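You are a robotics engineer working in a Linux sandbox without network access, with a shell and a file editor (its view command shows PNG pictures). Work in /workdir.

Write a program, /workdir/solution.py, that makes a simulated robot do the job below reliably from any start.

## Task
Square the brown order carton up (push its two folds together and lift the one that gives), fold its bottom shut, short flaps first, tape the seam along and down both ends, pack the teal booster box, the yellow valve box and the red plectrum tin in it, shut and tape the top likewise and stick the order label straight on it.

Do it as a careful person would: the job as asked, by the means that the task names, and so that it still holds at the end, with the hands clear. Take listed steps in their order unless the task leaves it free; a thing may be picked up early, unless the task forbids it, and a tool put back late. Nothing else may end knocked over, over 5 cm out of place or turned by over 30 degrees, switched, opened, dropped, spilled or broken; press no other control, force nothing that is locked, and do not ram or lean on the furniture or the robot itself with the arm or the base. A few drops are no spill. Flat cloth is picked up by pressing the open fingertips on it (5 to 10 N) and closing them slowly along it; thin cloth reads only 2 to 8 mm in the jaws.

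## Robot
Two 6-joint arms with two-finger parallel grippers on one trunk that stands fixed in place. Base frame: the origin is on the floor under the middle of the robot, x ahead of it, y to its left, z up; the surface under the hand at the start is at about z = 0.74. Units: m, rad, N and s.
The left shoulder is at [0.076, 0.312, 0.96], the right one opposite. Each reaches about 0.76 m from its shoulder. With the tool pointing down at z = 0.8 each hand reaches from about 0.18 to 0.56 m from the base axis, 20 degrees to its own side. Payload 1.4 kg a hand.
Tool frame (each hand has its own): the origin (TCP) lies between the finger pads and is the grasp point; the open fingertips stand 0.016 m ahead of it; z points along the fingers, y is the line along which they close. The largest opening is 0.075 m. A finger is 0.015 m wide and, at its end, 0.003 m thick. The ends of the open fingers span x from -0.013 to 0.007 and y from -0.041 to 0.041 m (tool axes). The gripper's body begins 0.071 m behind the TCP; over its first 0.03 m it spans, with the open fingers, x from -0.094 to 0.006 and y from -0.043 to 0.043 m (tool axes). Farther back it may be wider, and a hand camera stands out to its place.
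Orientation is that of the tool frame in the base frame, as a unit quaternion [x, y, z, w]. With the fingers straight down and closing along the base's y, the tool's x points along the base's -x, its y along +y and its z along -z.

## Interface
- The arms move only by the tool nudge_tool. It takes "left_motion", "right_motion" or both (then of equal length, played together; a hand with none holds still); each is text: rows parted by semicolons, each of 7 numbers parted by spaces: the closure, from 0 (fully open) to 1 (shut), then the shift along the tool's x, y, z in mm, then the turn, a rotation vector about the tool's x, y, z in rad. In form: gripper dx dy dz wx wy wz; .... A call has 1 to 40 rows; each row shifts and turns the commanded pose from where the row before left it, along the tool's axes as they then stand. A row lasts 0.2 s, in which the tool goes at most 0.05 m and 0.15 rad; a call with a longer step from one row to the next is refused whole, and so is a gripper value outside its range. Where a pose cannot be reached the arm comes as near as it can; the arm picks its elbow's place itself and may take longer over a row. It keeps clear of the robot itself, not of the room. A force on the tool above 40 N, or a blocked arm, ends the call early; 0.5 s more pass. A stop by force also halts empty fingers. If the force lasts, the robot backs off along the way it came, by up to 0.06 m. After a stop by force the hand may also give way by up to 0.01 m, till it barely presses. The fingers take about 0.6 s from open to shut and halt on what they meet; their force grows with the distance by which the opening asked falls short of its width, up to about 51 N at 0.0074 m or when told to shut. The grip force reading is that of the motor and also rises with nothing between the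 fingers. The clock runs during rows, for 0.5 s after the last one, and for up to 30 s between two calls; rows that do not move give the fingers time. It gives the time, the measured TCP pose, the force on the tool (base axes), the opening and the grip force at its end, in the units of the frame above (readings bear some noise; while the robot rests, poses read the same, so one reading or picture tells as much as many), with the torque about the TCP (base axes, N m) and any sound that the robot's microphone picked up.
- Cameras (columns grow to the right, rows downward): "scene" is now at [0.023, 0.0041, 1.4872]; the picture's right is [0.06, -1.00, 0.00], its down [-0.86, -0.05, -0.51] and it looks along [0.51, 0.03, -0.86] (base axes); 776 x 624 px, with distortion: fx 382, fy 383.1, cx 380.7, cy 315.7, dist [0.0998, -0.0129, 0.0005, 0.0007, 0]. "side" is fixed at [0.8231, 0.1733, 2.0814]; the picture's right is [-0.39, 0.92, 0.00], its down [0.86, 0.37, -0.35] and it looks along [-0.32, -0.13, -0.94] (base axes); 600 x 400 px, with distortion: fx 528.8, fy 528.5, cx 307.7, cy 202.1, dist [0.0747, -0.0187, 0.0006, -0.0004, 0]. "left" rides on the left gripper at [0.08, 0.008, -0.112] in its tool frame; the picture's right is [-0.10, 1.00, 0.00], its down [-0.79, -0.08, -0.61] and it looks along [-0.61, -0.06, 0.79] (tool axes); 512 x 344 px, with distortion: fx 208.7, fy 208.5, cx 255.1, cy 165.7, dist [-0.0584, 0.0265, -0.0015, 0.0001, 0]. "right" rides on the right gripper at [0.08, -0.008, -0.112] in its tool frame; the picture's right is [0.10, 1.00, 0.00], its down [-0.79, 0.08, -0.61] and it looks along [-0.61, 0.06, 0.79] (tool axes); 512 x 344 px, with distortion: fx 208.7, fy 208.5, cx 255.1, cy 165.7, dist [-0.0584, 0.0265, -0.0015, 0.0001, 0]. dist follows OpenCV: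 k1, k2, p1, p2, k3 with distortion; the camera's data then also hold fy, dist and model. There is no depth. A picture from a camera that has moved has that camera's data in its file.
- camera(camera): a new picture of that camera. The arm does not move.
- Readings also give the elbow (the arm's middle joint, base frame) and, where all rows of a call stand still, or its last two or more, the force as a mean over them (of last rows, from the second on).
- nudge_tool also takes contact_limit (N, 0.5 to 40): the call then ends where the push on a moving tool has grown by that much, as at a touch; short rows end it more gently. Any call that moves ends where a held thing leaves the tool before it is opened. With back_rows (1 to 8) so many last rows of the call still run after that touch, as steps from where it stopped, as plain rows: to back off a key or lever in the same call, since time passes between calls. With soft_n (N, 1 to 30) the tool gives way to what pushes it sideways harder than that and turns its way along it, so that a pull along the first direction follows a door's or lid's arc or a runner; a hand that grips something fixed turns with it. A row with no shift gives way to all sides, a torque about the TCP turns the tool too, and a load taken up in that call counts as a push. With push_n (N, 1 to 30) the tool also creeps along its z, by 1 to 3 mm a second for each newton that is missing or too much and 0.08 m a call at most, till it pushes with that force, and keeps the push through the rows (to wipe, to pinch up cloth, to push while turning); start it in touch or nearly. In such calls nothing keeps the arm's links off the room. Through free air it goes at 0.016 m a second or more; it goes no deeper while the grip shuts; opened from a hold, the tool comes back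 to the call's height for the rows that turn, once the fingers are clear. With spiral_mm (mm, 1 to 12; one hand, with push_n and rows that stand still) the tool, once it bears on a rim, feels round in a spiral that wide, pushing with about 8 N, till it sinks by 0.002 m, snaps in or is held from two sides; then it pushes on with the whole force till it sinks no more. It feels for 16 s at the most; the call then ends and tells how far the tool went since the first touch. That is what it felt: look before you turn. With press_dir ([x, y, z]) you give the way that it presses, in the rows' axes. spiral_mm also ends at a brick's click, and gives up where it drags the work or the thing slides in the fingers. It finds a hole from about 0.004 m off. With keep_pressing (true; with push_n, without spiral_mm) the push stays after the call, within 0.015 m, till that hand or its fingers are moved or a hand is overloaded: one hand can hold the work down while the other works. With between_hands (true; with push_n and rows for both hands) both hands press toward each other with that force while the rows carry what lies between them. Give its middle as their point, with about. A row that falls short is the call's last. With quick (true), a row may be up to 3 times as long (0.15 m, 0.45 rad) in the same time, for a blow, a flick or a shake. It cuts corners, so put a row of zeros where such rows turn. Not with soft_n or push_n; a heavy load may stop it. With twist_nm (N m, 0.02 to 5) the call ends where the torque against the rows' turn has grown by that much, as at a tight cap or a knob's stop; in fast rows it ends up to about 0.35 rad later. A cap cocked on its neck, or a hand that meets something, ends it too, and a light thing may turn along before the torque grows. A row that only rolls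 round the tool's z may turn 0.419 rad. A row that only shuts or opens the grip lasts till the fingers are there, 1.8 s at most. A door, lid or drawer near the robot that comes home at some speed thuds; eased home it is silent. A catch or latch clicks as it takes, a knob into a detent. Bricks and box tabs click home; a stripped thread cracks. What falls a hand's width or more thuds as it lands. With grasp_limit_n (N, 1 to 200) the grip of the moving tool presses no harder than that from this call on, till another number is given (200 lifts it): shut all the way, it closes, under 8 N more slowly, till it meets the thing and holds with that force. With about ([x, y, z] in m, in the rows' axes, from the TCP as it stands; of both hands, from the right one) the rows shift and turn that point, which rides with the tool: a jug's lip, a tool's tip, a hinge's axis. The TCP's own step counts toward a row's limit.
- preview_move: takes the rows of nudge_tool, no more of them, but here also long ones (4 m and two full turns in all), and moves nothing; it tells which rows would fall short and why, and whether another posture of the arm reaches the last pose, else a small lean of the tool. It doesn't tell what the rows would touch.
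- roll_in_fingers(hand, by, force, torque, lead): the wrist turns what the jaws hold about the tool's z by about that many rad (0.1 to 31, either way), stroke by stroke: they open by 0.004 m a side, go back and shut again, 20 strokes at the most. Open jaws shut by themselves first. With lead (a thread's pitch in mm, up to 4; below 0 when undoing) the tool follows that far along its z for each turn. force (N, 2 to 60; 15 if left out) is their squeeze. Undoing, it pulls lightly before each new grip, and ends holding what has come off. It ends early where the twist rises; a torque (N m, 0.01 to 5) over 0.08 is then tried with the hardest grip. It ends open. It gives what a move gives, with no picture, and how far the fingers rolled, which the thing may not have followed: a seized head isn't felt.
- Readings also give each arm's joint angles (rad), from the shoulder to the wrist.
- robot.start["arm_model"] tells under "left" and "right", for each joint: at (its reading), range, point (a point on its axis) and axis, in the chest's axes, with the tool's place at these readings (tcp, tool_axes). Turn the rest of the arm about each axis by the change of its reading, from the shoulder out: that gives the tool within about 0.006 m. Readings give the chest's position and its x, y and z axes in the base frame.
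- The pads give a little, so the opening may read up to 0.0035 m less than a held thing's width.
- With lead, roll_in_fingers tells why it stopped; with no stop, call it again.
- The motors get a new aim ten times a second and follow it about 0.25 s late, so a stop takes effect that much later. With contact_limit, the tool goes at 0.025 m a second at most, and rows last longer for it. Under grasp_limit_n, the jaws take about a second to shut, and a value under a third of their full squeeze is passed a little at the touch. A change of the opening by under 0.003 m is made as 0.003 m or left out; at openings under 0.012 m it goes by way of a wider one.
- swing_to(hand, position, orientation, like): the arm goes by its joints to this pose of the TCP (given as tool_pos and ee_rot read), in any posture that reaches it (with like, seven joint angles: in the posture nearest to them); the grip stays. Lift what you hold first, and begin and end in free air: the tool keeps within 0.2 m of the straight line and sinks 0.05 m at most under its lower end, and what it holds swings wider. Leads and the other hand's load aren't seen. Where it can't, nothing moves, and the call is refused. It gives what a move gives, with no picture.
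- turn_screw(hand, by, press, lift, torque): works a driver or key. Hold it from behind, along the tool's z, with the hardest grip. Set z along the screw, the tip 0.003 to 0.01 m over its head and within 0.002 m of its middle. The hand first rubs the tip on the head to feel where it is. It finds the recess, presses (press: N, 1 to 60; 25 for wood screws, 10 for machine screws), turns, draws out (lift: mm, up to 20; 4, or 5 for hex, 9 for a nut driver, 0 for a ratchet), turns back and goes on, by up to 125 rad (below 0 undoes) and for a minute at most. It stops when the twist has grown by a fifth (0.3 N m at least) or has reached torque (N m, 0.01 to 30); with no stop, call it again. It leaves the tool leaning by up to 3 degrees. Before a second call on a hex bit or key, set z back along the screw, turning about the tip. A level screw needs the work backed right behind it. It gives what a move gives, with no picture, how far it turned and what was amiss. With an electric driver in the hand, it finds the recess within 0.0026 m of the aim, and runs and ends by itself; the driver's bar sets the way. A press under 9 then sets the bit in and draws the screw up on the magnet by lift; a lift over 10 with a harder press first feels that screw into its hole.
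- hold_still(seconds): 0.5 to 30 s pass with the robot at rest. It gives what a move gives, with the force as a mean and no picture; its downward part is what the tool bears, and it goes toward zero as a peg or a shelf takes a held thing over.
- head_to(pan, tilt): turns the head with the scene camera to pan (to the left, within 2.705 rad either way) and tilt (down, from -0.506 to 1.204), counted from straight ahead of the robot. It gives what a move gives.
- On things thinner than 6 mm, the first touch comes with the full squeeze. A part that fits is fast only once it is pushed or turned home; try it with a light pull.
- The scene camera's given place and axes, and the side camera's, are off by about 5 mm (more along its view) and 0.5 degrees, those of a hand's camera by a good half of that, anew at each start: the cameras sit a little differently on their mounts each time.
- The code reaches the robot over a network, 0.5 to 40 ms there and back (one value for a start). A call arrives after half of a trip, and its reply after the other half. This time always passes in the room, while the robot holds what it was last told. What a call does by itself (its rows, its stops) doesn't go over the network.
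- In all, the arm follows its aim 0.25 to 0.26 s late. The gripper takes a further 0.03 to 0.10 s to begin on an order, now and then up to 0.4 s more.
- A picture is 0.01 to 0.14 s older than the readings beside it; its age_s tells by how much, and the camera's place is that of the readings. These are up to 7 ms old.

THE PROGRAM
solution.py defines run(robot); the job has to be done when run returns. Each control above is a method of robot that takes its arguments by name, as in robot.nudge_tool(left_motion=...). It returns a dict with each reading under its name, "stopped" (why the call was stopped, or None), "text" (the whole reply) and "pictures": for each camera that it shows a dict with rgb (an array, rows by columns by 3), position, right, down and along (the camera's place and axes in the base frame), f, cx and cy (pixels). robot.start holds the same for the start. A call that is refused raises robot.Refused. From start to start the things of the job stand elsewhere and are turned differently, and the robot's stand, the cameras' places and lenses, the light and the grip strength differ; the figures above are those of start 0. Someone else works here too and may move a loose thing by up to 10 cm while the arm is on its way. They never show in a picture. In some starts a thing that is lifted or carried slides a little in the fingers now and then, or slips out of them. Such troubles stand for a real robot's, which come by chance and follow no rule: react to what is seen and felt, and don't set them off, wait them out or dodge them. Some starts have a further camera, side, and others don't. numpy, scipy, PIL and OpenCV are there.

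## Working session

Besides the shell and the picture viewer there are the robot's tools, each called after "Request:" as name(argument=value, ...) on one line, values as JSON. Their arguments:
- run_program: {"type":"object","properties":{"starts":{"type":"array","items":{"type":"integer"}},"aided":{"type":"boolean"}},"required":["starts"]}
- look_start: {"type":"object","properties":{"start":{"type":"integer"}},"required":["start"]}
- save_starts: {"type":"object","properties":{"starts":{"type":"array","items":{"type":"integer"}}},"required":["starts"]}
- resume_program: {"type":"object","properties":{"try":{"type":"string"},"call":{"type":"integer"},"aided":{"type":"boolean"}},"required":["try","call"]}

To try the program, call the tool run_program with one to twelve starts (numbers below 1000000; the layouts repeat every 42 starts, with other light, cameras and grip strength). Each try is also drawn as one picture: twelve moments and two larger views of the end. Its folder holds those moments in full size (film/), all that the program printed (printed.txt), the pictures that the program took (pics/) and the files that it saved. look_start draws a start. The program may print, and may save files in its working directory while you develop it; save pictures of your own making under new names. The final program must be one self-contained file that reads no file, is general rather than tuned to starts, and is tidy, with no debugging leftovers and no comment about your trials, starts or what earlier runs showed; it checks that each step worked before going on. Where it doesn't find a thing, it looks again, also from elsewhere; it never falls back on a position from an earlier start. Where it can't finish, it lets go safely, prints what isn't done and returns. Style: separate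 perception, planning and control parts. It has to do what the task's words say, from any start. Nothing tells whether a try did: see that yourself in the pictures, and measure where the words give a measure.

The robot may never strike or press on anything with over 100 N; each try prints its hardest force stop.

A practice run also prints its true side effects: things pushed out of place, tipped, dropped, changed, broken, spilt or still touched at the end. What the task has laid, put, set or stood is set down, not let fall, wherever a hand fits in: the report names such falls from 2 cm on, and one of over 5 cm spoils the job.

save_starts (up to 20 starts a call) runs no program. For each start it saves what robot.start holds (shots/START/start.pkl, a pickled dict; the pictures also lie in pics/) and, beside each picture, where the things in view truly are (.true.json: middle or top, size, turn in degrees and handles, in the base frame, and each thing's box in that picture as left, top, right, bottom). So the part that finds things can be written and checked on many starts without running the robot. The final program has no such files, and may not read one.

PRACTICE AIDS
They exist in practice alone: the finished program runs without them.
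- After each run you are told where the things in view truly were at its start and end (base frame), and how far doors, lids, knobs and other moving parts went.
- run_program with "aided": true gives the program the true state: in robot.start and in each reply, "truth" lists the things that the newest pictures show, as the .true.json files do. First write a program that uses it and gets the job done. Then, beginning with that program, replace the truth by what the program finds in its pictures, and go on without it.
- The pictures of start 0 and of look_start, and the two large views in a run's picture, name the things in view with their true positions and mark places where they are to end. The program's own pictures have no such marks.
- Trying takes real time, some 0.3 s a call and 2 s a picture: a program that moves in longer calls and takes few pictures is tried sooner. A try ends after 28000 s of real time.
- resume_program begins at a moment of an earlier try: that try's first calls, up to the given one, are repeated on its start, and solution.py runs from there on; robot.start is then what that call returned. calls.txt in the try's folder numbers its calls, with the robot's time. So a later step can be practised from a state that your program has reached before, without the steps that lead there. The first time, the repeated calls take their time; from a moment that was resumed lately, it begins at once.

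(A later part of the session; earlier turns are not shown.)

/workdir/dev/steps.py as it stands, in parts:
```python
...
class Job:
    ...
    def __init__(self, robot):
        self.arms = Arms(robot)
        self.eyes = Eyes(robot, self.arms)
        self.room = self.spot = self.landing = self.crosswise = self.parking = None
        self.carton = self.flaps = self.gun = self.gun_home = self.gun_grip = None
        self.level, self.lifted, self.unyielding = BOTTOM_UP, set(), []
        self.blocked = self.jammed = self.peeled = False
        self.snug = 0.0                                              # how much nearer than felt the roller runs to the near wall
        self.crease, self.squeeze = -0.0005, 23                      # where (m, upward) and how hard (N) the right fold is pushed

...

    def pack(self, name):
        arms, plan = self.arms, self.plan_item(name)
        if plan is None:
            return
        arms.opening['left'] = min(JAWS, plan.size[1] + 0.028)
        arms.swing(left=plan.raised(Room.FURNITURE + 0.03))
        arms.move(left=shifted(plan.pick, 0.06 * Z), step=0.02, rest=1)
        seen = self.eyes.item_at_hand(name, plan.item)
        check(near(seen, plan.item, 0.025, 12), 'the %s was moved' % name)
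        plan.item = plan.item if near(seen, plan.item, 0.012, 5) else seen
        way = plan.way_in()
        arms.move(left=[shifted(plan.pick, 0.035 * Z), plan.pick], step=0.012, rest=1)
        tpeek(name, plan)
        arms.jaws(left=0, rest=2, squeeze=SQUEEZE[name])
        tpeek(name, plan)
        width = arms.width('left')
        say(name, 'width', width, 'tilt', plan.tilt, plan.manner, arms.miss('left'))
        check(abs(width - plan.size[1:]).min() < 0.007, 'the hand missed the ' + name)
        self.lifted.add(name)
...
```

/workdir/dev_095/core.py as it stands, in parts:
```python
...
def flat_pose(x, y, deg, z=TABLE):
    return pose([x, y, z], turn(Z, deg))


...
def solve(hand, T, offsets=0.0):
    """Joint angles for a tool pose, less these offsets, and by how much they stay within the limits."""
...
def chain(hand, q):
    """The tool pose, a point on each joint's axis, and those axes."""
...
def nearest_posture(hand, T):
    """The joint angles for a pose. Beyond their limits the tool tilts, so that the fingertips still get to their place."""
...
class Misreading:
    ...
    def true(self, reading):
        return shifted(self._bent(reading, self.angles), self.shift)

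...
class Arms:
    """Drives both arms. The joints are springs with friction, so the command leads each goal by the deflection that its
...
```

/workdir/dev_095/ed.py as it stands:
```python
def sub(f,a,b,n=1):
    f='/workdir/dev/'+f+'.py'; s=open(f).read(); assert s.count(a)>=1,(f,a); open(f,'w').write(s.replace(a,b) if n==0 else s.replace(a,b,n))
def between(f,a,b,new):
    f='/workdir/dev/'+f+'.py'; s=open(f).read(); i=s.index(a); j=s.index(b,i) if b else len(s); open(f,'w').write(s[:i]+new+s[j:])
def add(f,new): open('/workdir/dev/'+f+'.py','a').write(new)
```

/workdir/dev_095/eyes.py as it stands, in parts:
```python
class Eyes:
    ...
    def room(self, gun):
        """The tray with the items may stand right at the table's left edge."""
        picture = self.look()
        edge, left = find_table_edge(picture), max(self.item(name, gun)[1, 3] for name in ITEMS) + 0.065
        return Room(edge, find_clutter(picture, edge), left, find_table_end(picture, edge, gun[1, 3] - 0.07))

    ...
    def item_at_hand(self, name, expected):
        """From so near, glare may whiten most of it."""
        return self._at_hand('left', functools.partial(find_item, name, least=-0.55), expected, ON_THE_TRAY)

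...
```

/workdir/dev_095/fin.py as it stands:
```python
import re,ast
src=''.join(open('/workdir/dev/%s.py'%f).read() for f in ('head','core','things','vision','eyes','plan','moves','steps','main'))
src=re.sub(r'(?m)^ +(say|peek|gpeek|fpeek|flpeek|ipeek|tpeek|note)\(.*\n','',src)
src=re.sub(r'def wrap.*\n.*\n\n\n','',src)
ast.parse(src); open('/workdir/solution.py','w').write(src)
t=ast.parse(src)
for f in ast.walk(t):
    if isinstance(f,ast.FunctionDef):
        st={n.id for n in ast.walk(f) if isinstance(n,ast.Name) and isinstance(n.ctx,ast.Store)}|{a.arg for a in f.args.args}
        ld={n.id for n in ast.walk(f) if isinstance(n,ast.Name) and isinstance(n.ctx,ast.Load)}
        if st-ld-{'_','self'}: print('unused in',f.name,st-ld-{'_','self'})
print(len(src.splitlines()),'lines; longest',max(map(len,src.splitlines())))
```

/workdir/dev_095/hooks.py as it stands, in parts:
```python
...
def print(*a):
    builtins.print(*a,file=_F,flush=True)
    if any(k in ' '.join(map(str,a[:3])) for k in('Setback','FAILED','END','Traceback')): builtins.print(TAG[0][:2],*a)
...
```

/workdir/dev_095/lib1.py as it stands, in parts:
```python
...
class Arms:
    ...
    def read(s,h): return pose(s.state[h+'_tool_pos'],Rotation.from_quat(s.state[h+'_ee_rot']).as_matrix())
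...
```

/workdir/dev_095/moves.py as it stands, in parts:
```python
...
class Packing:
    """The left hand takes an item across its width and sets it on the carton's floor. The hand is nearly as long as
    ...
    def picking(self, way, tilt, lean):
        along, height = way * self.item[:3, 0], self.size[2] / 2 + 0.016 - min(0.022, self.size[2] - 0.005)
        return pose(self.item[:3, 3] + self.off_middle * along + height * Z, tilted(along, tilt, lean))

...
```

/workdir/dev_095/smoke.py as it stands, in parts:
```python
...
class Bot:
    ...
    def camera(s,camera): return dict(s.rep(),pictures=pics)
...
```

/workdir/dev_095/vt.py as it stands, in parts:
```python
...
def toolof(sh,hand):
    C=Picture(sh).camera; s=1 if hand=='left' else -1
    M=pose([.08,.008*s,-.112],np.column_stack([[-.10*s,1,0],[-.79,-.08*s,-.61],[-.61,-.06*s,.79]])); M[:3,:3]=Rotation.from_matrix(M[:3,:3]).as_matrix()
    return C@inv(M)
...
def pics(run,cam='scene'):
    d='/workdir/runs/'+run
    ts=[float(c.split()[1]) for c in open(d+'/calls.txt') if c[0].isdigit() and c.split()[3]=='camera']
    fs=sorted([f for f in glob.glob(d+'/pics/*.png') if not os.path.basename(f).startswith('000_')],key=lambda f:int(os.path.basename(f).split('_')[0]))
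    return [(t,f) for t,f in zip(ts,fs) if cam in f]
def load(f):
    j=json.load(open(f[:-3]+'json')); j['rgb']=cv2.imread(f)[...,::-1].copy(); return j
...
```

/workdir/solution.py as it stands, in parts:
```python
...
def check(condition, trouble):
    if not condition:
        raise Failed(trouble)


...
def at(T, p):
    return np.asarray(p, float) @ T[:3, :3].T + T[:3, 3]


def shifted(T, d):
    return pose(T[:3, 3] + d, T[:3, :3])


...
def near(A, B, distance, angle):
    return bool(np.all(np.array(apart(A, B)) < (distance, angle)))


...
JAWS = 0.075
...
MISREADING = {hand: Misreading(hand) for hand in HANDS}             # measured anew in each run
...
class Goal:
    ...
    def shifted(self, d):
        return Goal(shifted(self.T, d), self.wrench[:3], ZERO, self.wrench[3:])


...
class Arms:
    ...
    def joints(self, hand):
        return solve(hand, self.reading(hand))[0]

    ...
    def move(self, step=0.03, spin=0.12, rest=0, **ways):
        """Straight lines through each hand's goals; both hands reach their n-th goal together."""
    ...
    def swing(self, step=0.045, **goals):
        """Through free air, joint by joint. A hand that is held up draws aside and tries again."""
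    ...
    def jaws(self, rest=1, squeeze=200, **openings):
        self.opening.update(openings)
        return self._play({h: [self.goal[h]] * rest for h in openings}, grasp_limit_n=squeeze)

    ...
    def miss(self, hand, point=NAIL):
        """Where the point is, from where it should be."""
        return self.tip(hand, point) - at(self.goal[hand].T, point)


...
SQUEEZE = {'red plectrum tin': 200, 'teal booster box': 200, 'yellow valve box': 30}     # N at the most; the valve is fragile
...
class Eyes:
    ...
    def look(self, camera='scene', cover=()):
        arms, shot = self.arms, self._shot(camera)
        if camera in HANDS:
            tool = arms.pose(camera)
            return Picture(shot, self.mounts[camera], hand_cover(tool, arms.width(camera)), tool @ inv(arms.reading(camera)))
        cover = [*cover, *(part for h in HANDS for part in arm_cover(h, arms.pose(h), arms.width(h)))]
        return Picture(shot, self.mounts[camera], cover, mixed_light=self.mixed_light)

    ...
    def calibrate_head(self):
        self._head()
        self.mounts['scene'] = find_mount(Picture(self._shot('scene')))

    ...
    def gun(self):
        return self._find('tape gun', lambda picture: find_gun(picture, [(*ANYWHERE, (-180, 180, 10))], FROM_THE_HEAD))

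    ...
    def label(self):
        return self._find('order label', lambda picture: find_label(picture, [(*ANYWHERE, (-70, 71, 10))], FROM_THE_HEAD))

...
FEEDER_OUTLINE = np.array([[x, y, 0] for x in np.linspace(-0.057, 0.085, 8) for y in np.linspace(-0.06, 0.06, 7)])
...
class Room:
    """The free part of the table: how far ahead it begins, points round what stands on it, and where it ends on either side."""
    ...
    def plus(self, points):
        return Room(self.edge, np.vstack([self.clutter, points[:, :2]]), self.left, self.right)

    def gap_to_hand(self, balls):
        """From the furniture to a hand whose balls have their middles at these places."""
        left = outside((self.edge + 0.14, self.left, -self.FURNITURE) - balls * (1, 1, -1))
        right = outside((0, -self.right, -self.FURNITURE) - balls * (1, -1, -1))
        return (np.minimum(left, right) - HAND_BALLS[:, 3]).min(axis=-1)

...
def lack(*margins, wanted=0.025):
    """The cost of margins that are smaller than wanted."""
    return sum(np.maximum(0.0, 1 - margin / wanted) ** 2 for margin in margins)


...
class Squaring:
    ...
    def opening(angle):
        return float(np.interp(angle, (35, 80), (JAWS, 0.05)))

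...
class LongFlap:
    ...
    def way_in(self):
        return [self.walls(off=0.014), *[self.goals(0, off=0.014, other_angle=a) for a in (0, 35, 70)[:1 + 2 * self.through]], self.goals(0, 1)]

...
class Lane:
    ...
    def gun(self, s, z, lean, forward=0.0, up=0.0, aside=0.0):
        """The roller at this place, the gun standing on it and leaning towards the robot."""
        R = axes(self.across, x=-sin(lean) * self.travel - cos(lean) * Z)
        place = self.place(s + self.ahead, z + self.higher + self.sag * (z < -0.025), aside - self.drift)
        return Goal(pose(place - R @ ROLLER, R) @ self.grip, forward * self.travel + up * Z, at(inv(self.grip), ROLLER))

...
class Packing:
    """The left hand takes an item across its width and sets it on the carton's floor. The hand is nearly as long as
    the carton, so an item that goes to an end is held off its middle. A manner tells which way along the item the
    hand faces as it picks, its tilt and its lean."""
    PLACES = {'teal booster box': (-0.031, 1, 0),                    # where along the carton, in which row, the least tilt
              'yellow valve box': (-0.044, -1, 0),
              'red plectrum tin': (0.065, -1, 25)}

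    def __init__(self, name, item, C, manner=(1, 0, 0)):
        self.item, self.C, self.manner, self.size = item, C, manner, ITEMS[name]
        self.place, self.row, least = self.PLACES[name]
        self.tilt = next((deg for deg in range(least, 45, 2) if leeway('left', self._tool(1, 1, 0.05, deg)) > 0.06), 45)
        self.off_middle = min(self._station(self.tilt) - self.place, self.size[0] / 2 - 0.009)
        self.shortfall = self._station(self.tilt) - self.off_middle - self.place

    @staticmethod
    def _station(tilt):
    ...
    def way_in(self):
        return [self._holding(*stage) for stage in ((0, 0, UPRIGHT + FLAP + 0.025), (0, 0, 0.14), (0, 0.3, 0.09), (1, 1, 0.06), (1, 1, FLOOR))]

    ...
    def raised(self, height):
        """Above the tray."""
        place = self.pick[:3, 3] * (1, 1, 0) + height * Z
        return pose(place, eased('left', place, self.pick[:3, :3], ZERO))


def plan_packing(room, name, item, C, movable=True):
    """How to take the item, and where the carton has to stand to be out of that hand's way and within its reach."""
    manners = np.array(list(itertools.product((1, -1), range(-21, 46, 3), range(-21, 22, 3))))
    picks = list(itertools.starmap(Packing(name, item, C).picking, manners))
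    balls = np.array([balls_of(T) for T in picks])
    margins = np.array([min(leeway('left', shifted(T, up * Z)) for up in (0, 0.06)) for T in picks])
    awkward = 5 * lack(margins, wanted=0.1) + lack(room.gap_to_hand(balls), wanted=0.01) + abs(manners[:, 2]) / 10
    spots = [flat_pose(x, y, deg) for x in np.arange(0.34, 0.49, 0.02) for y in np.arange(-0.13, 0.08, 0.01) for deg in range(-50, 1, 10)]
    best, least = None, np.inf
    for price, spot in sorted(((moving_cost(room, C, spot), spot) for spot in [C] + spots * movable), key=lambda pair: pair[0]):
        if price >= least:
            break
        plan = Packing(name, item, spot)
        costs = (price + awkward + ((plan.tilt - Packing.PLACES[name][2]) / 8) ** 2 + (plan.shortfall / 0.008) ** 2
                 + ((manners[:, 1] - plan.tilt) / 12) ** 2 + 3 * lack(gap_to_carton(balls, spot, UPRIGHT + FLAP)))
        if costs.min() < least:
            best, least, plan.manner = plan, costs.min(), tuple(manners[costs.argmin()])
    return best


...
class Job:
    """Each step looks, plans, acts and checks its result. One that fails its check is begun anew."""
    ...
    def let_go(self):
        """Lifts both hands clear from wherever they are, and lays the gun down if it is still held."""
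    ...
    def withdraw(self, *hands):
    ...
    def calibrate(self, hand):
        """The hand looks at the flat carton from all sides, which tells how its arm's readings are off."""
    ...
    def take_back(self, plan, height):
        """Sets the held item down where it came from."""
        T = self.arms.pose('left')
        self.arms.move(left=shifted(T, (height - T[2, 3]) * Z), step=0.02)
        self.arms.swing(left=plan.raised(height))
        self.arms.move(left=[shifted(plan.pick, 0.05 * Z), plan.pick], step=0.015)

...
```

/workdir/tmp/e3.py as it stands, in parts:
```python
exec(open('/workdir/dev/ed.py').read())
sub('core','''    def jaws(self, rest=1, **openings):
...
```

```bash
cd /workdir; grep -n "def _play" -A48 dev/core.py; cat runs/096*/solution.py | tail -50; cat runs/096*/printed.txt | cut -c1-250 | head -50
```

```text
388:    def _play(self, paths, **options):
389-        """Sends goals, one a row. False if some were out of reach."""
390-        ways, halted, self.crossed = {h: [self.aim[h]] for h in paths}, False, False
391-        for goals in zip(*paths.values()):
392-            aims = {h: self._command(h, g) for h, g in zip(paths, goals)}
393-            n = max(steps_between(way[-1], aims[h], 0.048, 0.145) for h, way in ways.items())
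394-            for h, way in ways.items():
395-                way += [blend(way[-1], aims[h], (i + 1) / n) for i in range(n)]
396-        while any(len(way) > 1 for way in ways.values()):
397-            halted |= self._halt_where_short(ways)
398-            self.state = self.robot.nudge_tool(**self._rows(ways), **options)
399-            self.sounds += re.findall(r'rip|snap|thud', ''.join(re.findall(r'heard:.*', self.state['text'])))
400-            if self.state['stopped']:
401-                for h in HANDS:
402-                    self._take_over(h)
403-                self.unsure.update(h for h in HANDS if self.load[h][0])
404-                raise Failed(self.state['stopped'])
405-            ways = {h: way[min(40, len(way) - 1):] for h, way in ways.items()}
406-            self.aim.update({h: way[0] for h, way in ways.items()})
407-        return not halted
408-
409-    def move(self, step=0.03, spin=0.12, rest=0, **ways):
410-        """Straight lines through each hand's goals; both hands reach their n-th goal together."""
411-        given = {h: [Goal.of(g) for g in (way if isinstance(way, list) else [way])] for h, way in ways.items()}
412-        paths = {h: [self.goal[h]] for h in given}
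413-        for k in range(max(map(len, given.values()))):
414-            legs = {h: (paths[h][-1], w[min(k, len(w) - 1)]) for h, w in given.items()}
415-            n = max(max(steps_between(a.T, b.T, step, spin), int(np.ceil(np.linalg.norm((a.wrench - b.wrench)[:3]) / 3)))
416-                    for a, b in legs.values())
417-            for h, (a, b) in legs.items():
418-                paths[h] += [a.towards(b, (i + 1) / n) for i in range(n)]
419-        return self._play({h: p[1:] + p[-1:] * rest for h, p in paths.items()})
420-
421-    def both(self, stages, **options):
422-        return self.move(**{h: [stage[h] for stage in stages] for h in HANDS}, **options)
423-
424-    def _by_joints(self, step, goals):
425-        ends = {h: (nearest_posture(h, self.goal[h].T), nearest_posture(h, g.T)) for h, g in goals.items()}
426-        n = 1 + int(max(np.abs(b - a).max() for a, b in ends.values()) / 0.09)
427-        ways = {h: [forward(h, a + (b - a) * i / n) for i in range(1, n)] + [goals[h]] for h, (a, b) in ends.items()}
428-        return self.move(step=step, spin=0.14, rest=1, **ways)
429-
430-    def swing(self, step=0.045, **goals):
431-        """Through free air, joint by joint. A hand that is held up draws aside and tries again."""
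432-        goals = {h: Goal.of(g) for h, g in goals.items()}
433-        for last in (False, True):
434-            if self._by_joints(step, goals):
435-                return True
436-            late = [h for h, g in goals.items() if not near(self.pose(h), g.T, 0.03, 10)]
        arms.move(right=plan.peeling(), step=0.006)
        arms.relax()
        check(self.eyes.label_is_gone(plan.label), 'the hand missed the label')

    def hold_label(self, plan):
        self.arms.opening['left'] = 0
        self.arms.swing(left=plan.press(0.01, up=0.05))
        self.arms.move(left=[plan.press(0.01, up=0.01), plan.press(0.01, 6)], step=0.01, rest=1)

    def lay_label(self, plan):
        arms = self.arms
        arms.swing(right=plan.lay(42, 0.04), step=0.02)
        arms.move(right=[plan.lay(slope) for slope in (42, 30, 18, 8, 4)], step=0.006, rest=1)
        self.hold_label(plan)
        arms.jaws(right=0.012, rest=2)
        arms.move(right=plan.way_out()[0], step=0.005)
        arms.move(right=plan.way_out()[1])
        self.withdraw('right')

    def stick_label(self):
        self.look_at_carton()
        if self.peeled and self.eyes.label_on(self.carton) is not None:
            plan = Labelling(None, self.carton)
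            self.hold_label(plan)
        else:
            plan = self.plan_label()
            self.peel_label(plan)
            self.peeled = True
            self.lay_label(plan)
        self.arms.move(left=[plan.press(along, 5) for along in (0.05, -0.055)], step=0.012, rest=1)
        self.arms.move(left=[plan.press(-0.055), plan.press(-0.055, up=0.07)])
        self.withdraw()
        self.look_at_carton()
        label = self.eyes.label_on(self.carton)
        check(label is not None, 'the label is not on the carton')
        check(abs(yaw_of(label)) < 10, 'the label is not straight')



def run(robot):
    job=Job(robot); arms=job.arms; job.withdraw()
    item=flat_pose(0.244,0.32,-94.4,0.765); p=Packing('teal booster box',item,flat_pose(0.395,0.009,-24),(1,0,0))
    arms.swing(left=p.raised(Room.FURNITURE+0.03)); arms.move(left=shifted(p.pick,0.06*Z),step=0.02,rest=1)
    print('miss',arms.miss('left'))
    for dx in (0,0.02,0.04):
      p.item=shifted(item,dx*X)
      for m in ((1,0,0),(1,0,-6),(1,0,-12),(1,0,-18),(1,0,9),(1,12,0),(1,-12,0),(1,24,0)):
        T=p.picking(*m); way=[arms.aim['left']]+[shifted(T,z*Z) for z in (0.06,0.05,0.04,0.03,0.02,0.01,0,-0.01)]
        t=robot.preview_move(**arms._rows({'left':way}))['text']
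        print(dx,m,np.round(T[:3,2],2),nearest_posture('left',T).round(2)[:3],re.findall(r'fall short: (.{0,110})',t)[:1])
miss [-0.00129364  0.00045962 -0.00122326]
0 (1, 0, 0) [-0. -0. -1.] [0.28 0.06 2.69] []
0 (1, 0, -6) [-0.1   0.01 -0.99] [0.26 0.15 2.59] []
0 (1, 0, -12) [-0.21  0.02 -0.98] [0.25 0.24 2.49] []
0 (1, 0, -18) [-0.31  0.02 -0.95] [0.24 0.33 2.4 ] []
0 (1, 0, 9) [ 0.16 -0.01 -0.99] [ 0.32 -0.06  2.83] ["row 4, 5, 6, 7, 8 (row 4: the arm would meet the robot's body; short by 0.004 m and 0.0 rad; no clear posture "]
0 (1, 12, 0) [-0.02 -0.21 -0.98] [0.09 0.02 2.69] []
0 (1, -12, 0) [ 0.02  0.21 -0.98] [0.45 0.17 2.64] []
0 (1, 24, 0) [-0.03 -0.41 -0.91] [-0.11  0.07  2.66] []
0.02 (1, 0, 0) [-0. -0. -1.] [0.26 0.13 2.61] []
0.02 (1, 0, -6) [-0.1   0.01 -0.99] [0.24 0.21 2.51] []
0.02 (1, 0, -12) [-0.21  0.02 -0.98] [0.23 0.3  2.41] []
0.02 (1, 0, -18) [-0.31  0.02 -0.95] [0.22 0.39 2.31] []
0.02 (1, 0, 9) [ 0.16 -0.01 -0.99] [0.28 0.01 2.76] []
0.02 (1, 12, 0) [-0.02 -0.21 -0.98] [0.08 0.09 2.62] []
0.02 (1, -12, 0) [ 0.02  0.21 -0.98] [0.41 0.23 2.57] []
0.02 (1, 24, 0) [-0.03 -0.41 -0.91] [-0.1   0.13  2.58] []
0.04 (1, 0, 0) [-0. -0. -1.] [0.23 0.19 2.53] []
0.04 (1, 0, -6) [-0.1   0.01 -0.99] [0.22 0.27 2.43] []
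0.04 (1, 0, -12) [-0.21  0.02 -0.98] [0.21 0.35 2.33] []
0.04 (1, 0, -18) [-0.31  0.02 -0.95] [0.2  0.44 2.23] []
0.04 (1, 0, 9) [ 0.16 -0.01 -0.99] [0.25 0.08 2.68] []
0.04 (1, 12, 0) [-0.02 -0.21 -0.98] [0.07 0.16 2.54] []
0.04 (1, -12, 0) [ 0.02  0.21 -0.98] [0.38 0.28 2.49] []
0.04 (1, 24, 0) [-0.03 -0.41 -0.91] [-0.09  0.19  2.5 ] []
```

```bash
cd /workdir; python3 - <<'E'
import glob,json
for f in sorted(glob.glob('shots/*/pics/000_scene.true.json'), key=lambda s:int(s.split('/')[1]))[:1]:
    print(f, open(f).read()[:1500])
print(sorted(int(f.split('/')[1]) for f in glob.glob('shots/*/pics/000_scene.true.json')))
E
grep -n "class Room" -A40 dev/plan.py dev/things.py | head -70
```

```text
shots/0/pics/000_scene.true.json {"time_s": 0.0, "things": [{"name": "brown order carton", "centre": [0.438, -0.044, 0.742], "size": [0.22, 0.101, 0.004], "yaw": -98.0, "tilt": 0, "foot_top_z": [0.74, 0.743]}, {"name": "teal booster box", "centre": [0.525, 0.277, 0.765], "size": [0.105, 0.055, 0.042], "yaw": 96.0, "tilt": 0, "foot_top_z": [0.744, 0.786], "box": [246, 263, 299, 296]}, {"name": "brown order carton inside", "top": [0.394, -0.038, 0.818], "size": [0.208, 0.138], "yaw": -98.0}, {"name": "yellow valve box", "centre": [0.443, 0.269, 0.764], "size": [0.1, 0.04, 0.04], "yaw": 96.0, "tilt": 0, "foot_top_z": [0.744, 0.784], "box": [243, 297, 296, 324]}, {"name": "red plectrum tin", "centre": [0.361, 0.261, 0.755], "size": [0.085, 0.052, 0.022], "yaw": 96.0, "tilt": 0, "foot_top_z": [0.744, 0.766], "box": [245, 333, 289, 361]}, {"name": "order label", "centre": [0.623, -0.19, 0.815], "size": [0.076, 0.114, 0.0], "yaw": -95.0, "tilt": 0, "foot_top_z": [0.814, 0.816], "box": [471, 247, 498, 261]}, {"name": "brown order carton front bottom flap", "centre": [0.35, -0.032, 0.742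], "handles": [[0.326, 0.007, 0.742]], "moves": "turns", "axis": [0.13, 0.99, 0.0], "pivot": [0.388, -0.037, 0.742], "now": 0.0, "shut_open": [90.0, 0.0], "box": [353, 346, 457, 387]}, {"name": "brown order carton left bottom flap", "centre": [0.359, 0.002, 0.748], "handles": [[0.326, -0.018, 0.749]], "moves": "turns", "axis": [-0.13, -0.99, 0.03], "pivot": [0.397, -0.003, 0.748], "now": 0.0, "shut_open": [90.0, 0.0], "box": [353, 333
[0, 1, 2, 3, 4, 5, 6, 7, 8, 9, 10, 11, 12, 13, 14, 15, 16, 17, 18, 19, 20, 21, 22, 23, 24, 25, 26, 27, 28, 29, 30, 31, 32, 33, 34, 35, 36, 37, 38, 39, 40, 41, 42, 43]
dev/plan.py:13:class Room:
dev/plan.py-14-    """The free part of the table: how far ahead it begins, points round what stands on it, and where it ends on either side."""
dev/plan.py-15-    FURNITURE = TABLE + 0.17                                         # what stands beside the table may be this high
dev/plan.py-16-
dev/plan.py-17-    def __init__(self, edge, clutter, left, right):
dev/plan.py-18-        self.edge, self.clutter, self.left, self.right = edge, clutter, left, right
dev/plan.py-19-
dev/plan.py-20-    def plus(self, points):
dev/plan.py-21-        return Room(self.edge, np.vstack([self.clutter, points[:, :2]]), self.left, self.right)
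dev/plan.py-22-
dev/plan.py-23-    def gap_to_hand(self, balls):
dev/plan.py-24-        """From the furniture to a hand whose balls have their middles at these places."""
dev/plan.py-25-        left = outside((self.edge + 0.14, self.left, -self.FURNITURE) - balls * (1, 1, -1))
dev/plan.py-26-        right = outside((0, -self.right, -self.FURNITURE) - balls * (1, -1, -1))
dev/plan.py-27-        return (np.minimum(left, right) - HAND_BALLS[:, 3]).min(axis=-1)
dev/plan.py-28-
dev/plan.py-29-    def gap(self, frame, low=(0, 0), high=(0, 0)):
dev/plan.py-30-        """From a rectangle in this frame to the nearest thing; below zero where they overlap."""
dev/plan.py-31-        local = (self.clutter - frame[:2, 3]) @ frame[:2, :2]
dev/plan.py-32-        return outside(np.maximum(np.subtract(low, local), local - high)).min()
dev/plan.py-33-
dev/plan.py-34-    def gap_to(self, points):
dev/plan.py-35-        return np.linalg.norm(self.clutter[:, None] - points[:, :2], axis=2).min()
dev/plan.py-36-
dev/plan.py-37-
dev/plan.py-38-def lack(*margins, wanted=0.025):
dev/plan.py-39-    """The cost of margins that are smaller than wanted."""
dev/plan.py-40-    return sum(np.maximum(0.0, 1 - margin / wanted) ** 2 for margin in margins)
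dev/plan.py-41-
dev/plan.py-42-
dev/plan.py-43-def plan_work_spot(room):
dev/plan.py-44-    """Where the standing carton can be turned round, and taped by the right hand from its far end to its near one.
dev/plan.py-45-    At the end of that way the gun's handle has to pass the left arm, and the right arm the head's post."""
dev/plan.py-46-    def cost(C):
dev/plan.py-47-        (x, y), lane = C[:2, 3], Lane(C, BOTTOM_UP)
dev/plan.py-48-        first, turning, last = (lane.gun(*stage).T for stage in ((-0.15, 0.04, 3), (lane.WALL, 0, 52), (lane.WALL, -lane.tail, 54)))
dev/plan.py-49-        shoulder_to_elbow = chain('left', nearest_posture('left', lane.beside_the_tape(0).T))[1][1:3]
dev/plan.py-50-        handle_gap = gap_to_line(at(turning @ inv(TAPING), GUN_BUTT), *shoulder_to_elbow) - ARM_RADIUS
dev/plan.py-51-        return (lack(room.gap(C) - SWEEP, room.gap(C, (END, -0.03), (END + 0.06, 0.03)), x - END + 0.02 - room.edge)
dev/plan.py-52-                + 2 * lack(leeway('right', first), wanted=0.25) + 2 * lack(handle_gap, wanted=0.055)
dev/plan.py-53-                + 2 * lack(POST_ANGLE - solve('right', last)[0][0], wanted=0.09)
```

```bash
cd /workdir; cat > tmp/t49.py <<'E'
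exec(open('/workdir/dev/vt.py').read())
import json
def say(*a): pass
exec(open('/workdir/dev/eyes.py').read());exec(open('/workdir/dev/plan.py').read()); exec(open('/workdir/dev/moves.py').read())
st=pickle.load(open(glob.glob('/workdir/shots/*/start.pkl')[0],'rb'))
class R: start=st
Arms(R)
rows=[]
for s in range(42):
    for t in json.load(open('shots/%d/pics/000_scene.true.json'%s))['things']:
        if t['name'] in Packing.PLACES:
            yaw=(t['yaw'])%180-180
            item=flat_pose(*t['centre'][:2],yaw,t['centre'][2]); p=Packing(t['name'],item,flat_pose(0.395,0.009,-24),(1,0,0))
            T=p.picking(1,p.tilt,0); q=solve('left',T)[0]
            rows.append((q[2],s,t['name'],t['centre'],t['yaw'],p.tilt,q[:3].round(2), chain('left',q)[1][3].round(3)))
for r in sorted(rows,key=lambda r:-r[0])[:22]: print(*r[1:])
E
python3 tmp/t49.py; grep -n "def _halt_where_short" -A22 dev/core.py
```

```text
17 teal booster box [0.244, 0.318, 0.765] -94.0 0 [0.29 0.07 2.68] [0.239 0.246 1.02 ]
19 red plectrum tin [0.333, 0.234, 0.755] 104.0 25 [0.05 0.31 2.44] [0.31  0.286 1.008]
2 red plectrum tin [0.288, 0.32, 0.755] 81.0 25 [-0.3   0.35  2.39] [0.311 0.377 1.007]
23 red plectrum tin [0.343, 0.249, 0.755] 103.0 25 [-0.    0.35  2.38] [0.323 0.301 1.008]
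34 red plectrum tin [0.362, 0.248, 0.755] 115.0 25 [0.01 0.36 2.38] [0.325 0.297 1.007]
21 red plectrum tin [0.321, 0.307, 0.755] 95.0 25 [-0.23  0.36  2.36] [0.321 0.361 1.008]
28 yellow valve box [0.412, 0.288, 0.764] 0.0 0 [0.04 0.32 2.35] [0.327 0.288 1.018]
24 teal booster box [0.353, 0.281, 0.765] -122.0 0 [0.3  0.32 2.35] [0.315 0.22  1.02 ]
25 teal booster box [0.301, 0.253, 0.765] -91.0 0 [0.46 0.32 2.35] [0.3   0.181 1.02 ]
17 yellow valve box [0.327, 0.313, 0.764] -94.0 0 [0.27 0.33 2.34] [0.321 0.228 1.018]
11 teal booster box [0.303, 0.25, 0.765] -90.0 0 [0.47 0.33 2.33] [0.303 0.178 1.02 ]
3 red plectrum tin [0.378, 0.413, 0.755] -21.0 25 [-0.46  0.39  2.32] [0.308 0.422 1.005]
39 red plectrum tin [0.298, 0.313, 0.755] 67.0 25 [-0.24  0.42  2.28] [0.338 0.367 1.006]
0 red plectrum tin [0.361, 0.261, 0.755] 96.0 25 [-0.05  0.43  2.25] [0.353 0.314 1.008]
28 teal booster box [0.412, 0.205, 0.765] 0.0 0 [0.33 0.4  2.23] [0.34  0.205 1.02 ]
39 yellow valve box [0.373, 0.28, 0.764] 67.0 0 [0.34 0.41 2.22] [0.34  0.202 1.018]
35 teal booster box [0.348, 0.322, 0.765] -83.0 0 [0.17 0.41 2.2 ] [0.357 0.251 1.02 ]
29 teal booster box [0.353, 0.3, 0.765] -90.0 0 [0.24 0.41 2.2 ] [0.353 0.228 1.02 ]
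20 teal booster box [0.365, 0.31, 0.765] -96.0 0 [0.2  0.42 2.19] [0.357 0.238 1.02 ]
33 teal booster box [0.346, 0.263, 0.765] -91.0 0 [0.37 0.42 2.18] [0.345 0.191 1.02 ]
2 yellow valve box [0.369, 0.307, 0.764] 81.0 0 [0.25 0.43 2.18] [0.356 0.223 1.018]
26 teal booster box [0.329, 0.279, 0.765] -69.0 0 [0.29 0.43 2.17] [0.355 0.212 1.02 ]
373:    def _halt_where_short(self, ways):
374-        """The robot would silently change a command that it cannot follow, so a hand stops just before such a row."""
375-        halted = set()
376-        for _ in ways:
377-            text = self.robot.preview_move(**self._rows(ways))['text']
378-            found = re.findall(r'(left|right) hand would fall short: row (\d+)', text)
379-            self.crossed |= 'the other arm' in text
380-            short = [(int(row), hand) for hand, row in found if hand in ways and hand not in halted]
381-            if not short:
382-                break
383-            row, hand = min(short)
384-            ways[hand][row:] = [ways[hand][row - 1]] * len(ways[hand][row:])
385-            halted.add(hand)
386-        return bool(halted)
387-
388-    def _play(self, paths, **options):
389-        """Sends goals, one a row. False if some were out of reach."""
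390-        ways, halted, self.crossed = {h: [self.aim[h]] for h in paths}, False, False
391-        for goals in zip(*paths.values()):
392-            aims = {h: self._command(h, g) for h, g in zip(paths, goals)}
393-            n = max(steps_between(way[-1], aims[h], 0.048, 0.145) for h, way in ways.items())
394-            for h, way in ways.items():
395-                way += [blend(way[-1], aims[h], (i + 1) / n) for i in range(n)]
```

```bash
cd /workdir; python3 - <<'E'
exec(open('/workdir/dev/ed.py').read())
sub('moves',"""    awkward = 5 * lack(margins, wanted=0.1) + lack(room.gap_to_hand(balls), wanted=0.01) + abs(manners[:, 2]) / 10
""","""    folds = np.array([solve('left', T, MISREADING['left'].angles)[0][2] for T in picks])
    awkward = (5 * lack(margins, wanted=0.1) + lack(room.gap_to_hand(balls), wanted=0.01) + abs(manners[:, 2]) / 10
               + 2 * lack(Packing.FOLDED - folds, wanted=0.12))
""")
sub('moves',"""              'red plectrum tin': (0.065, -1, 25)}
""","""              'red plectrum tin': (0.065, -1, 25)}
    FOLDED = 2.62                                                    # with the elbow bent further, the arm nears the trunk
""")
sub('steps',"""        seen = self.eyes.item_at_hand(name, plan.item)
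        check(near(seen, plan.item, 0.025, 12), 'the %s was moved' % name)
        plan.item = plan.item if near(seen, plan.item, 0.012, 5) else seen
""","""        plan.item = self.confirm_item(name, plan.item)
""")
sub('steps',"""    def pack(self, name):
""","""    def confirm_item(self, name, item):
        \"\"\"By the hand's camera. Glare can mislead that, so the head is believed once it has found the same place again.\"\"\"
        with contextlib.suppress(Failed):
            seen = self.eyes.item_at_hand(name, item)
            if near(seen, item, 0.025, 12):
                return item if near(seen, item, 0.012, 5) else seen
        before, self.doubted = self.doubted, item
        check(before is not None and np.linalg.norm((before - item)[:3, 3]) < 0.008, 'the %s was moved' % name)
        return item

    def pack(self, name):
""")
sub('steps',"self.carton = self.flaps = self.gun = self.gun_home = self.gun_grip = None","self.carton = self.flaps = self.gun = self.gun_home = self.gun_grip = self.doubted = None")
E
grep -n "def survey" -A28 dev/steps.py; grep -n "MISREADING\[" dev/steps.py dev/eyes.py; grep -n "def calibrate" -A22 dev/steps.py; python3 dev/fin.py && python3 dev/lint.py; cp solution.py tmp/final_097.py
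```

```text
83:    def survey(self):
84-        self.withdraw()
85-        self.eyes.calibrate_head()
86-        self.gun_home = self.gun = self.eyes.gun()
87-        self.room = self.eyes.room(self.gun).plus(at(self.eyes.label(), FEEDER_OUTLINE))
88-        for hand in HANDS:
89-            with contextlib.suppress(Failed):
90-                self.attempt(functools.partial(self.calibrate, hand))
91-        self.spot = plan_work_spot(self.crowded_room())
92-        self.landing = plan_crosswise(self.crowded_room(), self.spot, leeway_to_stand_up)
93-        self.crosswise = plan_crosswise(self.crowded_room(), self.spot, leeway_at_short_flaps)
94-        self.parking = plan_parking(self.room, self.gun_home, self.spot)
95-        say('spot', *[v for C in (self.spot, self.landing, self.crosswise) for v in (C[:2, 3], yaw_of(C))])
96-
97-    def calibrate(self, hand):
98-        """The hand looks at the flat carton from all sides, which tells how its arm's readings are off."""
99-        before, sights = self.eyes.tube()[0], []
100-        for posture in SIGHTING:
101-            self.arms.swing(**{hand: forward(hand, posture)})
102-            self.arms.wait(0.5)
103-            sights.append(self.eyes.sight(hand))
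104-        self.withdraw(hand)
105-        check(near(self.eyes.tube()[0], before, 0.004, 1.5), 'the carton was moved')
106-        self.arms.correct(hand, self.eyes.misreading(hand, sights))
107-
108-    def crowded_room(self):
109-        return self.room.plus(at(self.gun, GUN_OUTLINE))
110-
111-    # ---------------------------------------------------------------- setting the carton up
97:    def calibrate(self, hand):
98-        """The hand looks at the flat carton from all sides, which tells how its arm's readings are off."""
99-        before, sights = self.eyes.tube()[0], []
100-        for posture in SIGHTING:
101-            self.arms.swing(**{hand: forward(hand, posture)})
102-            self.arms.wait(0.5)
103-            sights.append(self.eyes.sight(hand))
104-        self.withdraw(hand)
105-        check(near(self.eyes.tube()[0], before, 0.004, 1.5), 'the carton was moved')
106-        self.arms.correct(hand, self.eyes.misreading(hand, sights))
107-
108-    def crowded_room(self):
109-        return self.room.plus(at(self.gun, GUN_OUTLINE))
110-
111-    # ---------------------------------------------------------------- setting the carton up
112-    def drag(self, drag):
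113-        arms = self.arms
114-        arms.opening.update(left=0, right=0)
115-        self.approach_carton(**drag.goals(0, up=0.07))
116-        arms.both([drag.goals(0, up=0.012)], step=0.02)
117-        arms.both([drag.goals(0, press=2), drag.goals(0, drag.press)], step=0.008)
118-        arms.both([drag.goals(done, drag.press, drag.pull) for done in np.linspace(0, 1, 7)], step=0.01, rest=1)
119-        arms.both([drag.goals(1, press=3), drag.goals(1, up=0.01), drag.goals(1, up=0.07)], step=0.02)
2486 lines; longest 151
unknown attrs set()
unused [] []
```

```bash
cd /workdir; cp tmp/final_097.py solution.py; cat >> solution.py <<'E'


def run(robot):
    job=Job(robot); arms=job.arms; job.withdraw()
    job.eyes.calibrate_head()
    job.gun_home = job.gun = job.eyes.gun()
    job.room = job.eyes.room(job.gun).plus(at(job.eyes.label(), FEEDER_OUTLINE))
    job.calibrate('left')
    print(np.degrees(MISREADING['left'].angles), MISREADING['left'].shift)
    name='teal booster box'
    for old in (True, False):
        plan=plan_packing(job.room,name,job.eyes.item(name,job.gun),flat_pose(0.395,0.009,-24),movable=False)
        print(plan.manner, plan.item[:3,3])
        if old: plan.manner=(plan.manner[0],0,0)
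        arms.opening['left'] = min(JAWS, plan.size[1] + 0.028)
        print(arms.swing(left=plan.raised(Room.FURNITURE + 0.03)))
        print(arms.move(left=shifted(plan.pick, 0.06 * Z), step=0.02, rest=1))
        plan.item = job.confirm_item(name, plan.item)
        print('down', arms.move(left=[shifted(plan.pick, 0.035 * Z), plan.pick], step=0.012, rest=1), arms.miss('left'), arms.joints('left'))
        job.eyes.look('left'); job.eyes.look('scene')
        arms.jaws(left=0, rest=2, squeeze=SQUEEZE[name])
        width=arms.width('left'); print('width', width)
        if width>0.03:
            print(arms.move(left=shifted(plan.pick, 0.06 * Z), step=0.015))
            print(arms.move(left=plan.raised(plan.way_in()[0][2, 3])), arms.width('left'))
            job.eyes.look('scene')
            job.take_back(plan, plan.way_in()[0][2, 3])
        job.let_go()
E
```

```text
(no output)
```

Request:
run_program(starts=[1025])

```text
start 1025: the program ran to its end; ended at 110 s after 100 calls; force stops 0; side effects: none; picture: runs/097_start1025/film.png
truly, at the start (base frame, m): brown order carton middle [0.381, 0.087, 0.742], turned -98.0 degrees; teal booster box middle [0.244, 0.318, 0.765], turned -94.0 degrees; brown order carton inside top [0.337, 0.093, 0.818], turned -98.0 degrees; yellow valve box middle [0.327, 0.313, 0.764], turned -94.0 degrees; red plectrum tin middle [0.409, 0.308, 0.755], turned -94.0 degrees; order label middle [0.598, -0.185, 0.815], turned -65.0 degrees; brown order carton back bottom flap middle [0.272, -0.049, 0.751], turned to 0.0 degrees (shut 90.0, open 0.0); order tray middle [0.326, 0.313, 0.746], turned -94.0 degrees; brown order carton back wall middle [0.36, -0.061, 0.751], turned to 178.0 degrees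 (shut 90.0, open 0.0); brown order carton front bottom flap middle [0.293, 0.099, 0.742], turned to 0.0 degrees (shut 90.0, open 0.0); brown order carton left bottom flap middle [0.301, 0.133, 0.748], turned to 0.0 degrees (shut 90.0, open 0.0); brown order carton left wall middle [0.386, 0.122, 0.748], turned to 2.0 degrees (shut 90.0, open 0.0); brown order carton back top flap middle [0.448, -0.074, 0.751], turned to 0.0 degrees (shut 90.0, open 0.0); brown order carton left top flap middle [0.47, 0.11, 0.748], turned to 0.0 degrees (shut 90.0, open 0.0); brown order carton front top flap middle [0.469, 0.075, 0.742], turned to 0.0 degrees (shut 90.0, open 0.0); kitchen scale tare button middle [0.444, 0.595, 0.899], slid to -0.0 (shut 0.0, open 0.002)
truly, at the end (base frame, m): brown order carton middle [0.381, 0.087, 0.742], turned -98.0 degrees; teal booster box middle [0.229, 0.318, 0.765], turned -93.0 degrees; brown order carton inside top [0.337, 0.093, 0.818], turned -98.0 degrees; yellow valve box middle [0.327, 0.313, 0.764], turned -94.0 degrees; red plectrum tin middle [0.409, 0.308, 0.755], turned -94.0 degrees; order label middle [0.598, -0.185, 0.815], turned -65.0 degrees; cress seedling middle [0.15, -0.67, 0.913], turned 80.0 degrees; kitchen scale tare button middle [0.444, 0.595, 0.899], slid to -0.0 (shut 0.0, open 0.002); order tray middle [0.326, 0.313, 0.746], turned -94.0 degrees; red tape gun middle [0.396, -0.35, 0.769], turned 0.0 degrees; heated propagator warmth selector middle [0.35, -0.771, 0.894], turned to 0.0 degrees (shut 0.0, open 150.0); kitchen scale middle [0.53, 0.65, 0.889], turned -90.0 degrees; brown order carton left bottom flap middle [0.301, 0.133, 0.748], turned to 0.0 degrees (shut 90.0, open 0.0); brown order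 carton front bottom flap middle [0.293, 0.099, 0.742], turned to 0.0 degrees (shut 90.0, open 0.0); brown order carton left wall middle [0.386, 0.122, 0.748], turned to 2.0 degrees (shut 90.0, open 0.0)
truly, parts that move: brown order carton back bottom flap turns from 90 (shut) to 0 (open) degrees: 0 at the start, 0 to 0 on the way, 0 at the end; brown order carton back wall turns from 90 (shut) to 0 (open) degrees: 178 at the start, 178 to 178 on the way, 178 at the end; brown order carton front bottom flap turns from 90 (shut) to 0 (open) degrees: 0 at the start, 0 to 0 on the way, 0 at the end; brown order carton left bottom flap turns from 90 (shut) to 0 (open) degrees: 0 at the start, 0 to 0 on the way, 0 at the end; brown order carton left wall turns from 90 (shut) to 0 (open) degrees: 2 at the start, 2 to 2 on the way, 2 at the end; brown order carton back top flap turns from 90 (shut) to 0 (open) degrees: 0 at the start, 0 to 0 on the way, 0 at the end; brown order carton left top flap turns from 90 (shut) to 0 (open) degrees: 0 at the start, 0 to 0 on the way, 0 at the end; brown order carton front top flap turns from 90 (shut) to 0 (open) degrees: 0 at the start, 0 to 0 on the way, 0 at the end
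[-0.5467184   0.02047036  0.32457235  1.84965903 -3.14892351  1.62199393] [ 0.01087001  0.00886467 -0.00225513]
(np.int64(-1), np.int64(-3), np.int64(3)) [0.24479177 0.31998391 0.76497876]
True
True
down True [-0.00204375 -0.00051907 -0.00025513] [-0.42207062  0.08977426  2.63528484  0.3828266   1.62982923  1.03869611]
width 0.0547
True
True 0.0547
(np.int64(-1), np.int64(-6), np.int64(3)) [0.23622075 0.3194796  0.7649997 ]
True
True
down True [-0.00055166 -0.00153548 -0.00037942] [-0.48966627  0.17357472  2.57666601  0.45932945  1.56242051  0.96898473]
width 0.0552
True
True 0.0552
```

```bash
cd /workdir; cat > tmp/t50.py <<'E'
exec(open('/workdir/dev/vt.py').read())
def say(*a): print(*a)
exec(open('/workdir/dev/eyes.py').read());exec(open('/workdir/dev/plan.py').read()); exec(open('/workdir/dev/moves.py').read())
st=pickle.load(open(glob.glob('/workdir/shots/*/start.pkl')[0],'rb'))
class R: start=st
Arms(R)
ims=[]
for t,f in [x for x in pics('095_start1025','left') if 1100<x[0]<1400]:
    T=toolof(load(f),'left'); print(t,f,T[:3,3].round(3),T[:3,2].round(2),T[:3,0].round(2),nearest_posture('left',T).round(2))
for t,f in [x for x in pics('097_start1025','left') if x[0]>40]:
    T=toolof(load(f),'left'); print(t,f,T[:3,3].round(3),T[:3,2].round(2),T[:3,0].round(2),nearest_posture('left',T).round(2))
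print([x for x in pics('095_start1025','scene') if 1100<x[0]<1180])
L=[l.split() for l in open('runs/095_start1025/calls.txt') if l[0].isdigit()]
print([(l[0],l[1],l[3][:4]) for l in L if 1110<float(l[1])<1142])
E
python3 tmp/t50.py; ls runs/095_start1025/film
```

```text
1132.9 /workdir/runs/095_start1025/pics/968_left.png [0.243 0.285 0.845] [ 0.05  0.04 -1.  ] [0.12 0.99 0.05] [ 0.37 -0.2   2.58  0.73  1.63 -1.33]
1168.6 /workdir/runs/095_start1025/pics/989_left.png [0.242 0.283 0.844] [ 0.04  0.03 -1.  ] [0.12 0.99 0.04] [ 0.37 -0.2   2.58  0.73  1.62 -1.33]
1203.0 /workdir/runs/095_start1025/pics/1010_left.png [0.242 0.284 0.844] [ 0.05  0.03 -1.  ] [0.12 0.99 0.04] [ 0.37 -0.2   2.58  0.73  1.62 -1.32]
1237.3 /workdir/runs/095_start1025/pics/1031_left.png [0.242 0.285 0.844] [ 0.05  0.03 -1.  ] [0.12 0.99 0.04] [ 0.37 -0.2   2.59  0.73  1.62 -1.33]
1271.6 /workdir/runs/095_start1025/pics/1052_left.png [0.242 0.285 0.843] [ 0.05  0.03 -1.  ] [0.11 0.99 0.04] [ 0.36 -0.2   2.59  0.72  1.62 -1.32]
1306.6 /workdir/runs/095_start1025/pics/1073_left.png [0.242 0.286 0.843] [ 0.05  0.04 -1.  ] [0.11 0.99 0.04] [ 0.36 -0.2   2.59  0.72  1.62 -1.32]
1341.8 /workdir/runs/095_start1025/pics/1094_left.png [0.242 0.287 0.842] [ 0.05  0.03 -1.  ] [0.11 0.99 0.04] [ 0.36 -0.2   2.59  0.72  1.62 -1.33]
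1376.3 /workdir/runs/095_start1025/pics/1115_left.png [0.242 0.287 0.841] [ 0.05  0.04 -1.  ] [0.12 0.99 0.04] [ 0.36 -0.2   2.6   0.71  1.62 -1.33]
41.0 /workdir/runs/097_start1025/pics/040_left.png [0.369 0.108 0.896] [-0.06 -0.38 -0.92] [ 0.24  0.89 -0.38] [ 0.5   0.3   1.8   0.89  1.2  -1.3 ]
62.0 /workdir/runs/097_start1025/pics/051_left.png [0.239 0.35  0.84 ] [ 0.01  0.07 -1.  ] [-0.11 -0.99 -0.07] [-0.42 -0.12  2.52  0.71  1.63  1.04]
64.2 /workdir/runs/097_start1025/pics/054_left.png [0.239 0.35  0.78 ] [ 0.01  0.07 -1.  ] [-0.11 -0.99 -0.07] [-0.42  0.09  2.64  0.38  1.63  1.04]
89.5 /workdir/runs/097_start1025/pics/085_left.png [0.231 0.348 0.839] [-0.06 -0.04 -1.  ] [-0.11 -0.99  0.05] [-0.49 -0.04  2.47  0.78  1.56  0.97]
91.7 /workdir/runs/097_start1025/pics/088_left.png [0.231 0.348 0.778] [-0.05 -0.04 -1.  ] [-0.11 -0.99  0.04] [-0.49  0.17  2.58  0.46  1.56  0.97]
[(1107.9, '/workdir/runs/095_start1025/pics/958_scene.png'), (1109.5, '/workdir/runs/095_start1025/pics/959_scene.png'), (1113.2, '/workdir/runs/095_start1025/pics/960_scene.png'), (1116.8, '/workdir/runs/095_start1025/pics/961_scene.png'), (1118.3, '/workdir/runs/095_start1025/pics/962_scene.png'), (1122.1, '/workdir/runs/095_start1025/pics/963_scene.png'), (1148.4, '/workdir/runs/095_start1025/pics/981_scene.png'), (1151.8, '/workdir/runs/095_start1025/pics/982_scene.png'), (1154.0, '/workdir/runs/095_start1025/pics/983_scene.png'), (1157.7, '/workdir/runs/095_start1025/pics/984_scene.png')]
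[('932', '1113.2', 'came'), ('933', '1116.8', 'came'), ('934', '1118.3', 'came'), ('935', '1122.1', 'came'), ('936', '1123.9', 'prev'), ('937', '1131.0', 'nudg'), ('938', '1131.0', 'prev'), ('939', '1132.9', 'nudg'), ('940', '1132.9', 'came'), ('941', '1133.2', 'prev'), ('942', '1135.1', 'nudg'), ('943', '1135.1', 'prev'), ('944', '1136.5', 'nudg'), ('945', '1136.5', 'prev'), ('946', '1138.0', 'nudg'), ('947', '1138.1', 'prev'), ('948', '1140.8', 'nudg'), ('949', '1140.8', 'prev'), ('950', '1141.5', 'nudg'), ('951', '1141.7', 'prev')]
00_0s.png
01_587s.png
02_811s.png
03_1008s.png
04_1110s.png
05_1188s.png
06_1221s.png
07_1261s.png
08_1296s.png
09_1362s.png
10_1396s.png
11_1417s.png
```

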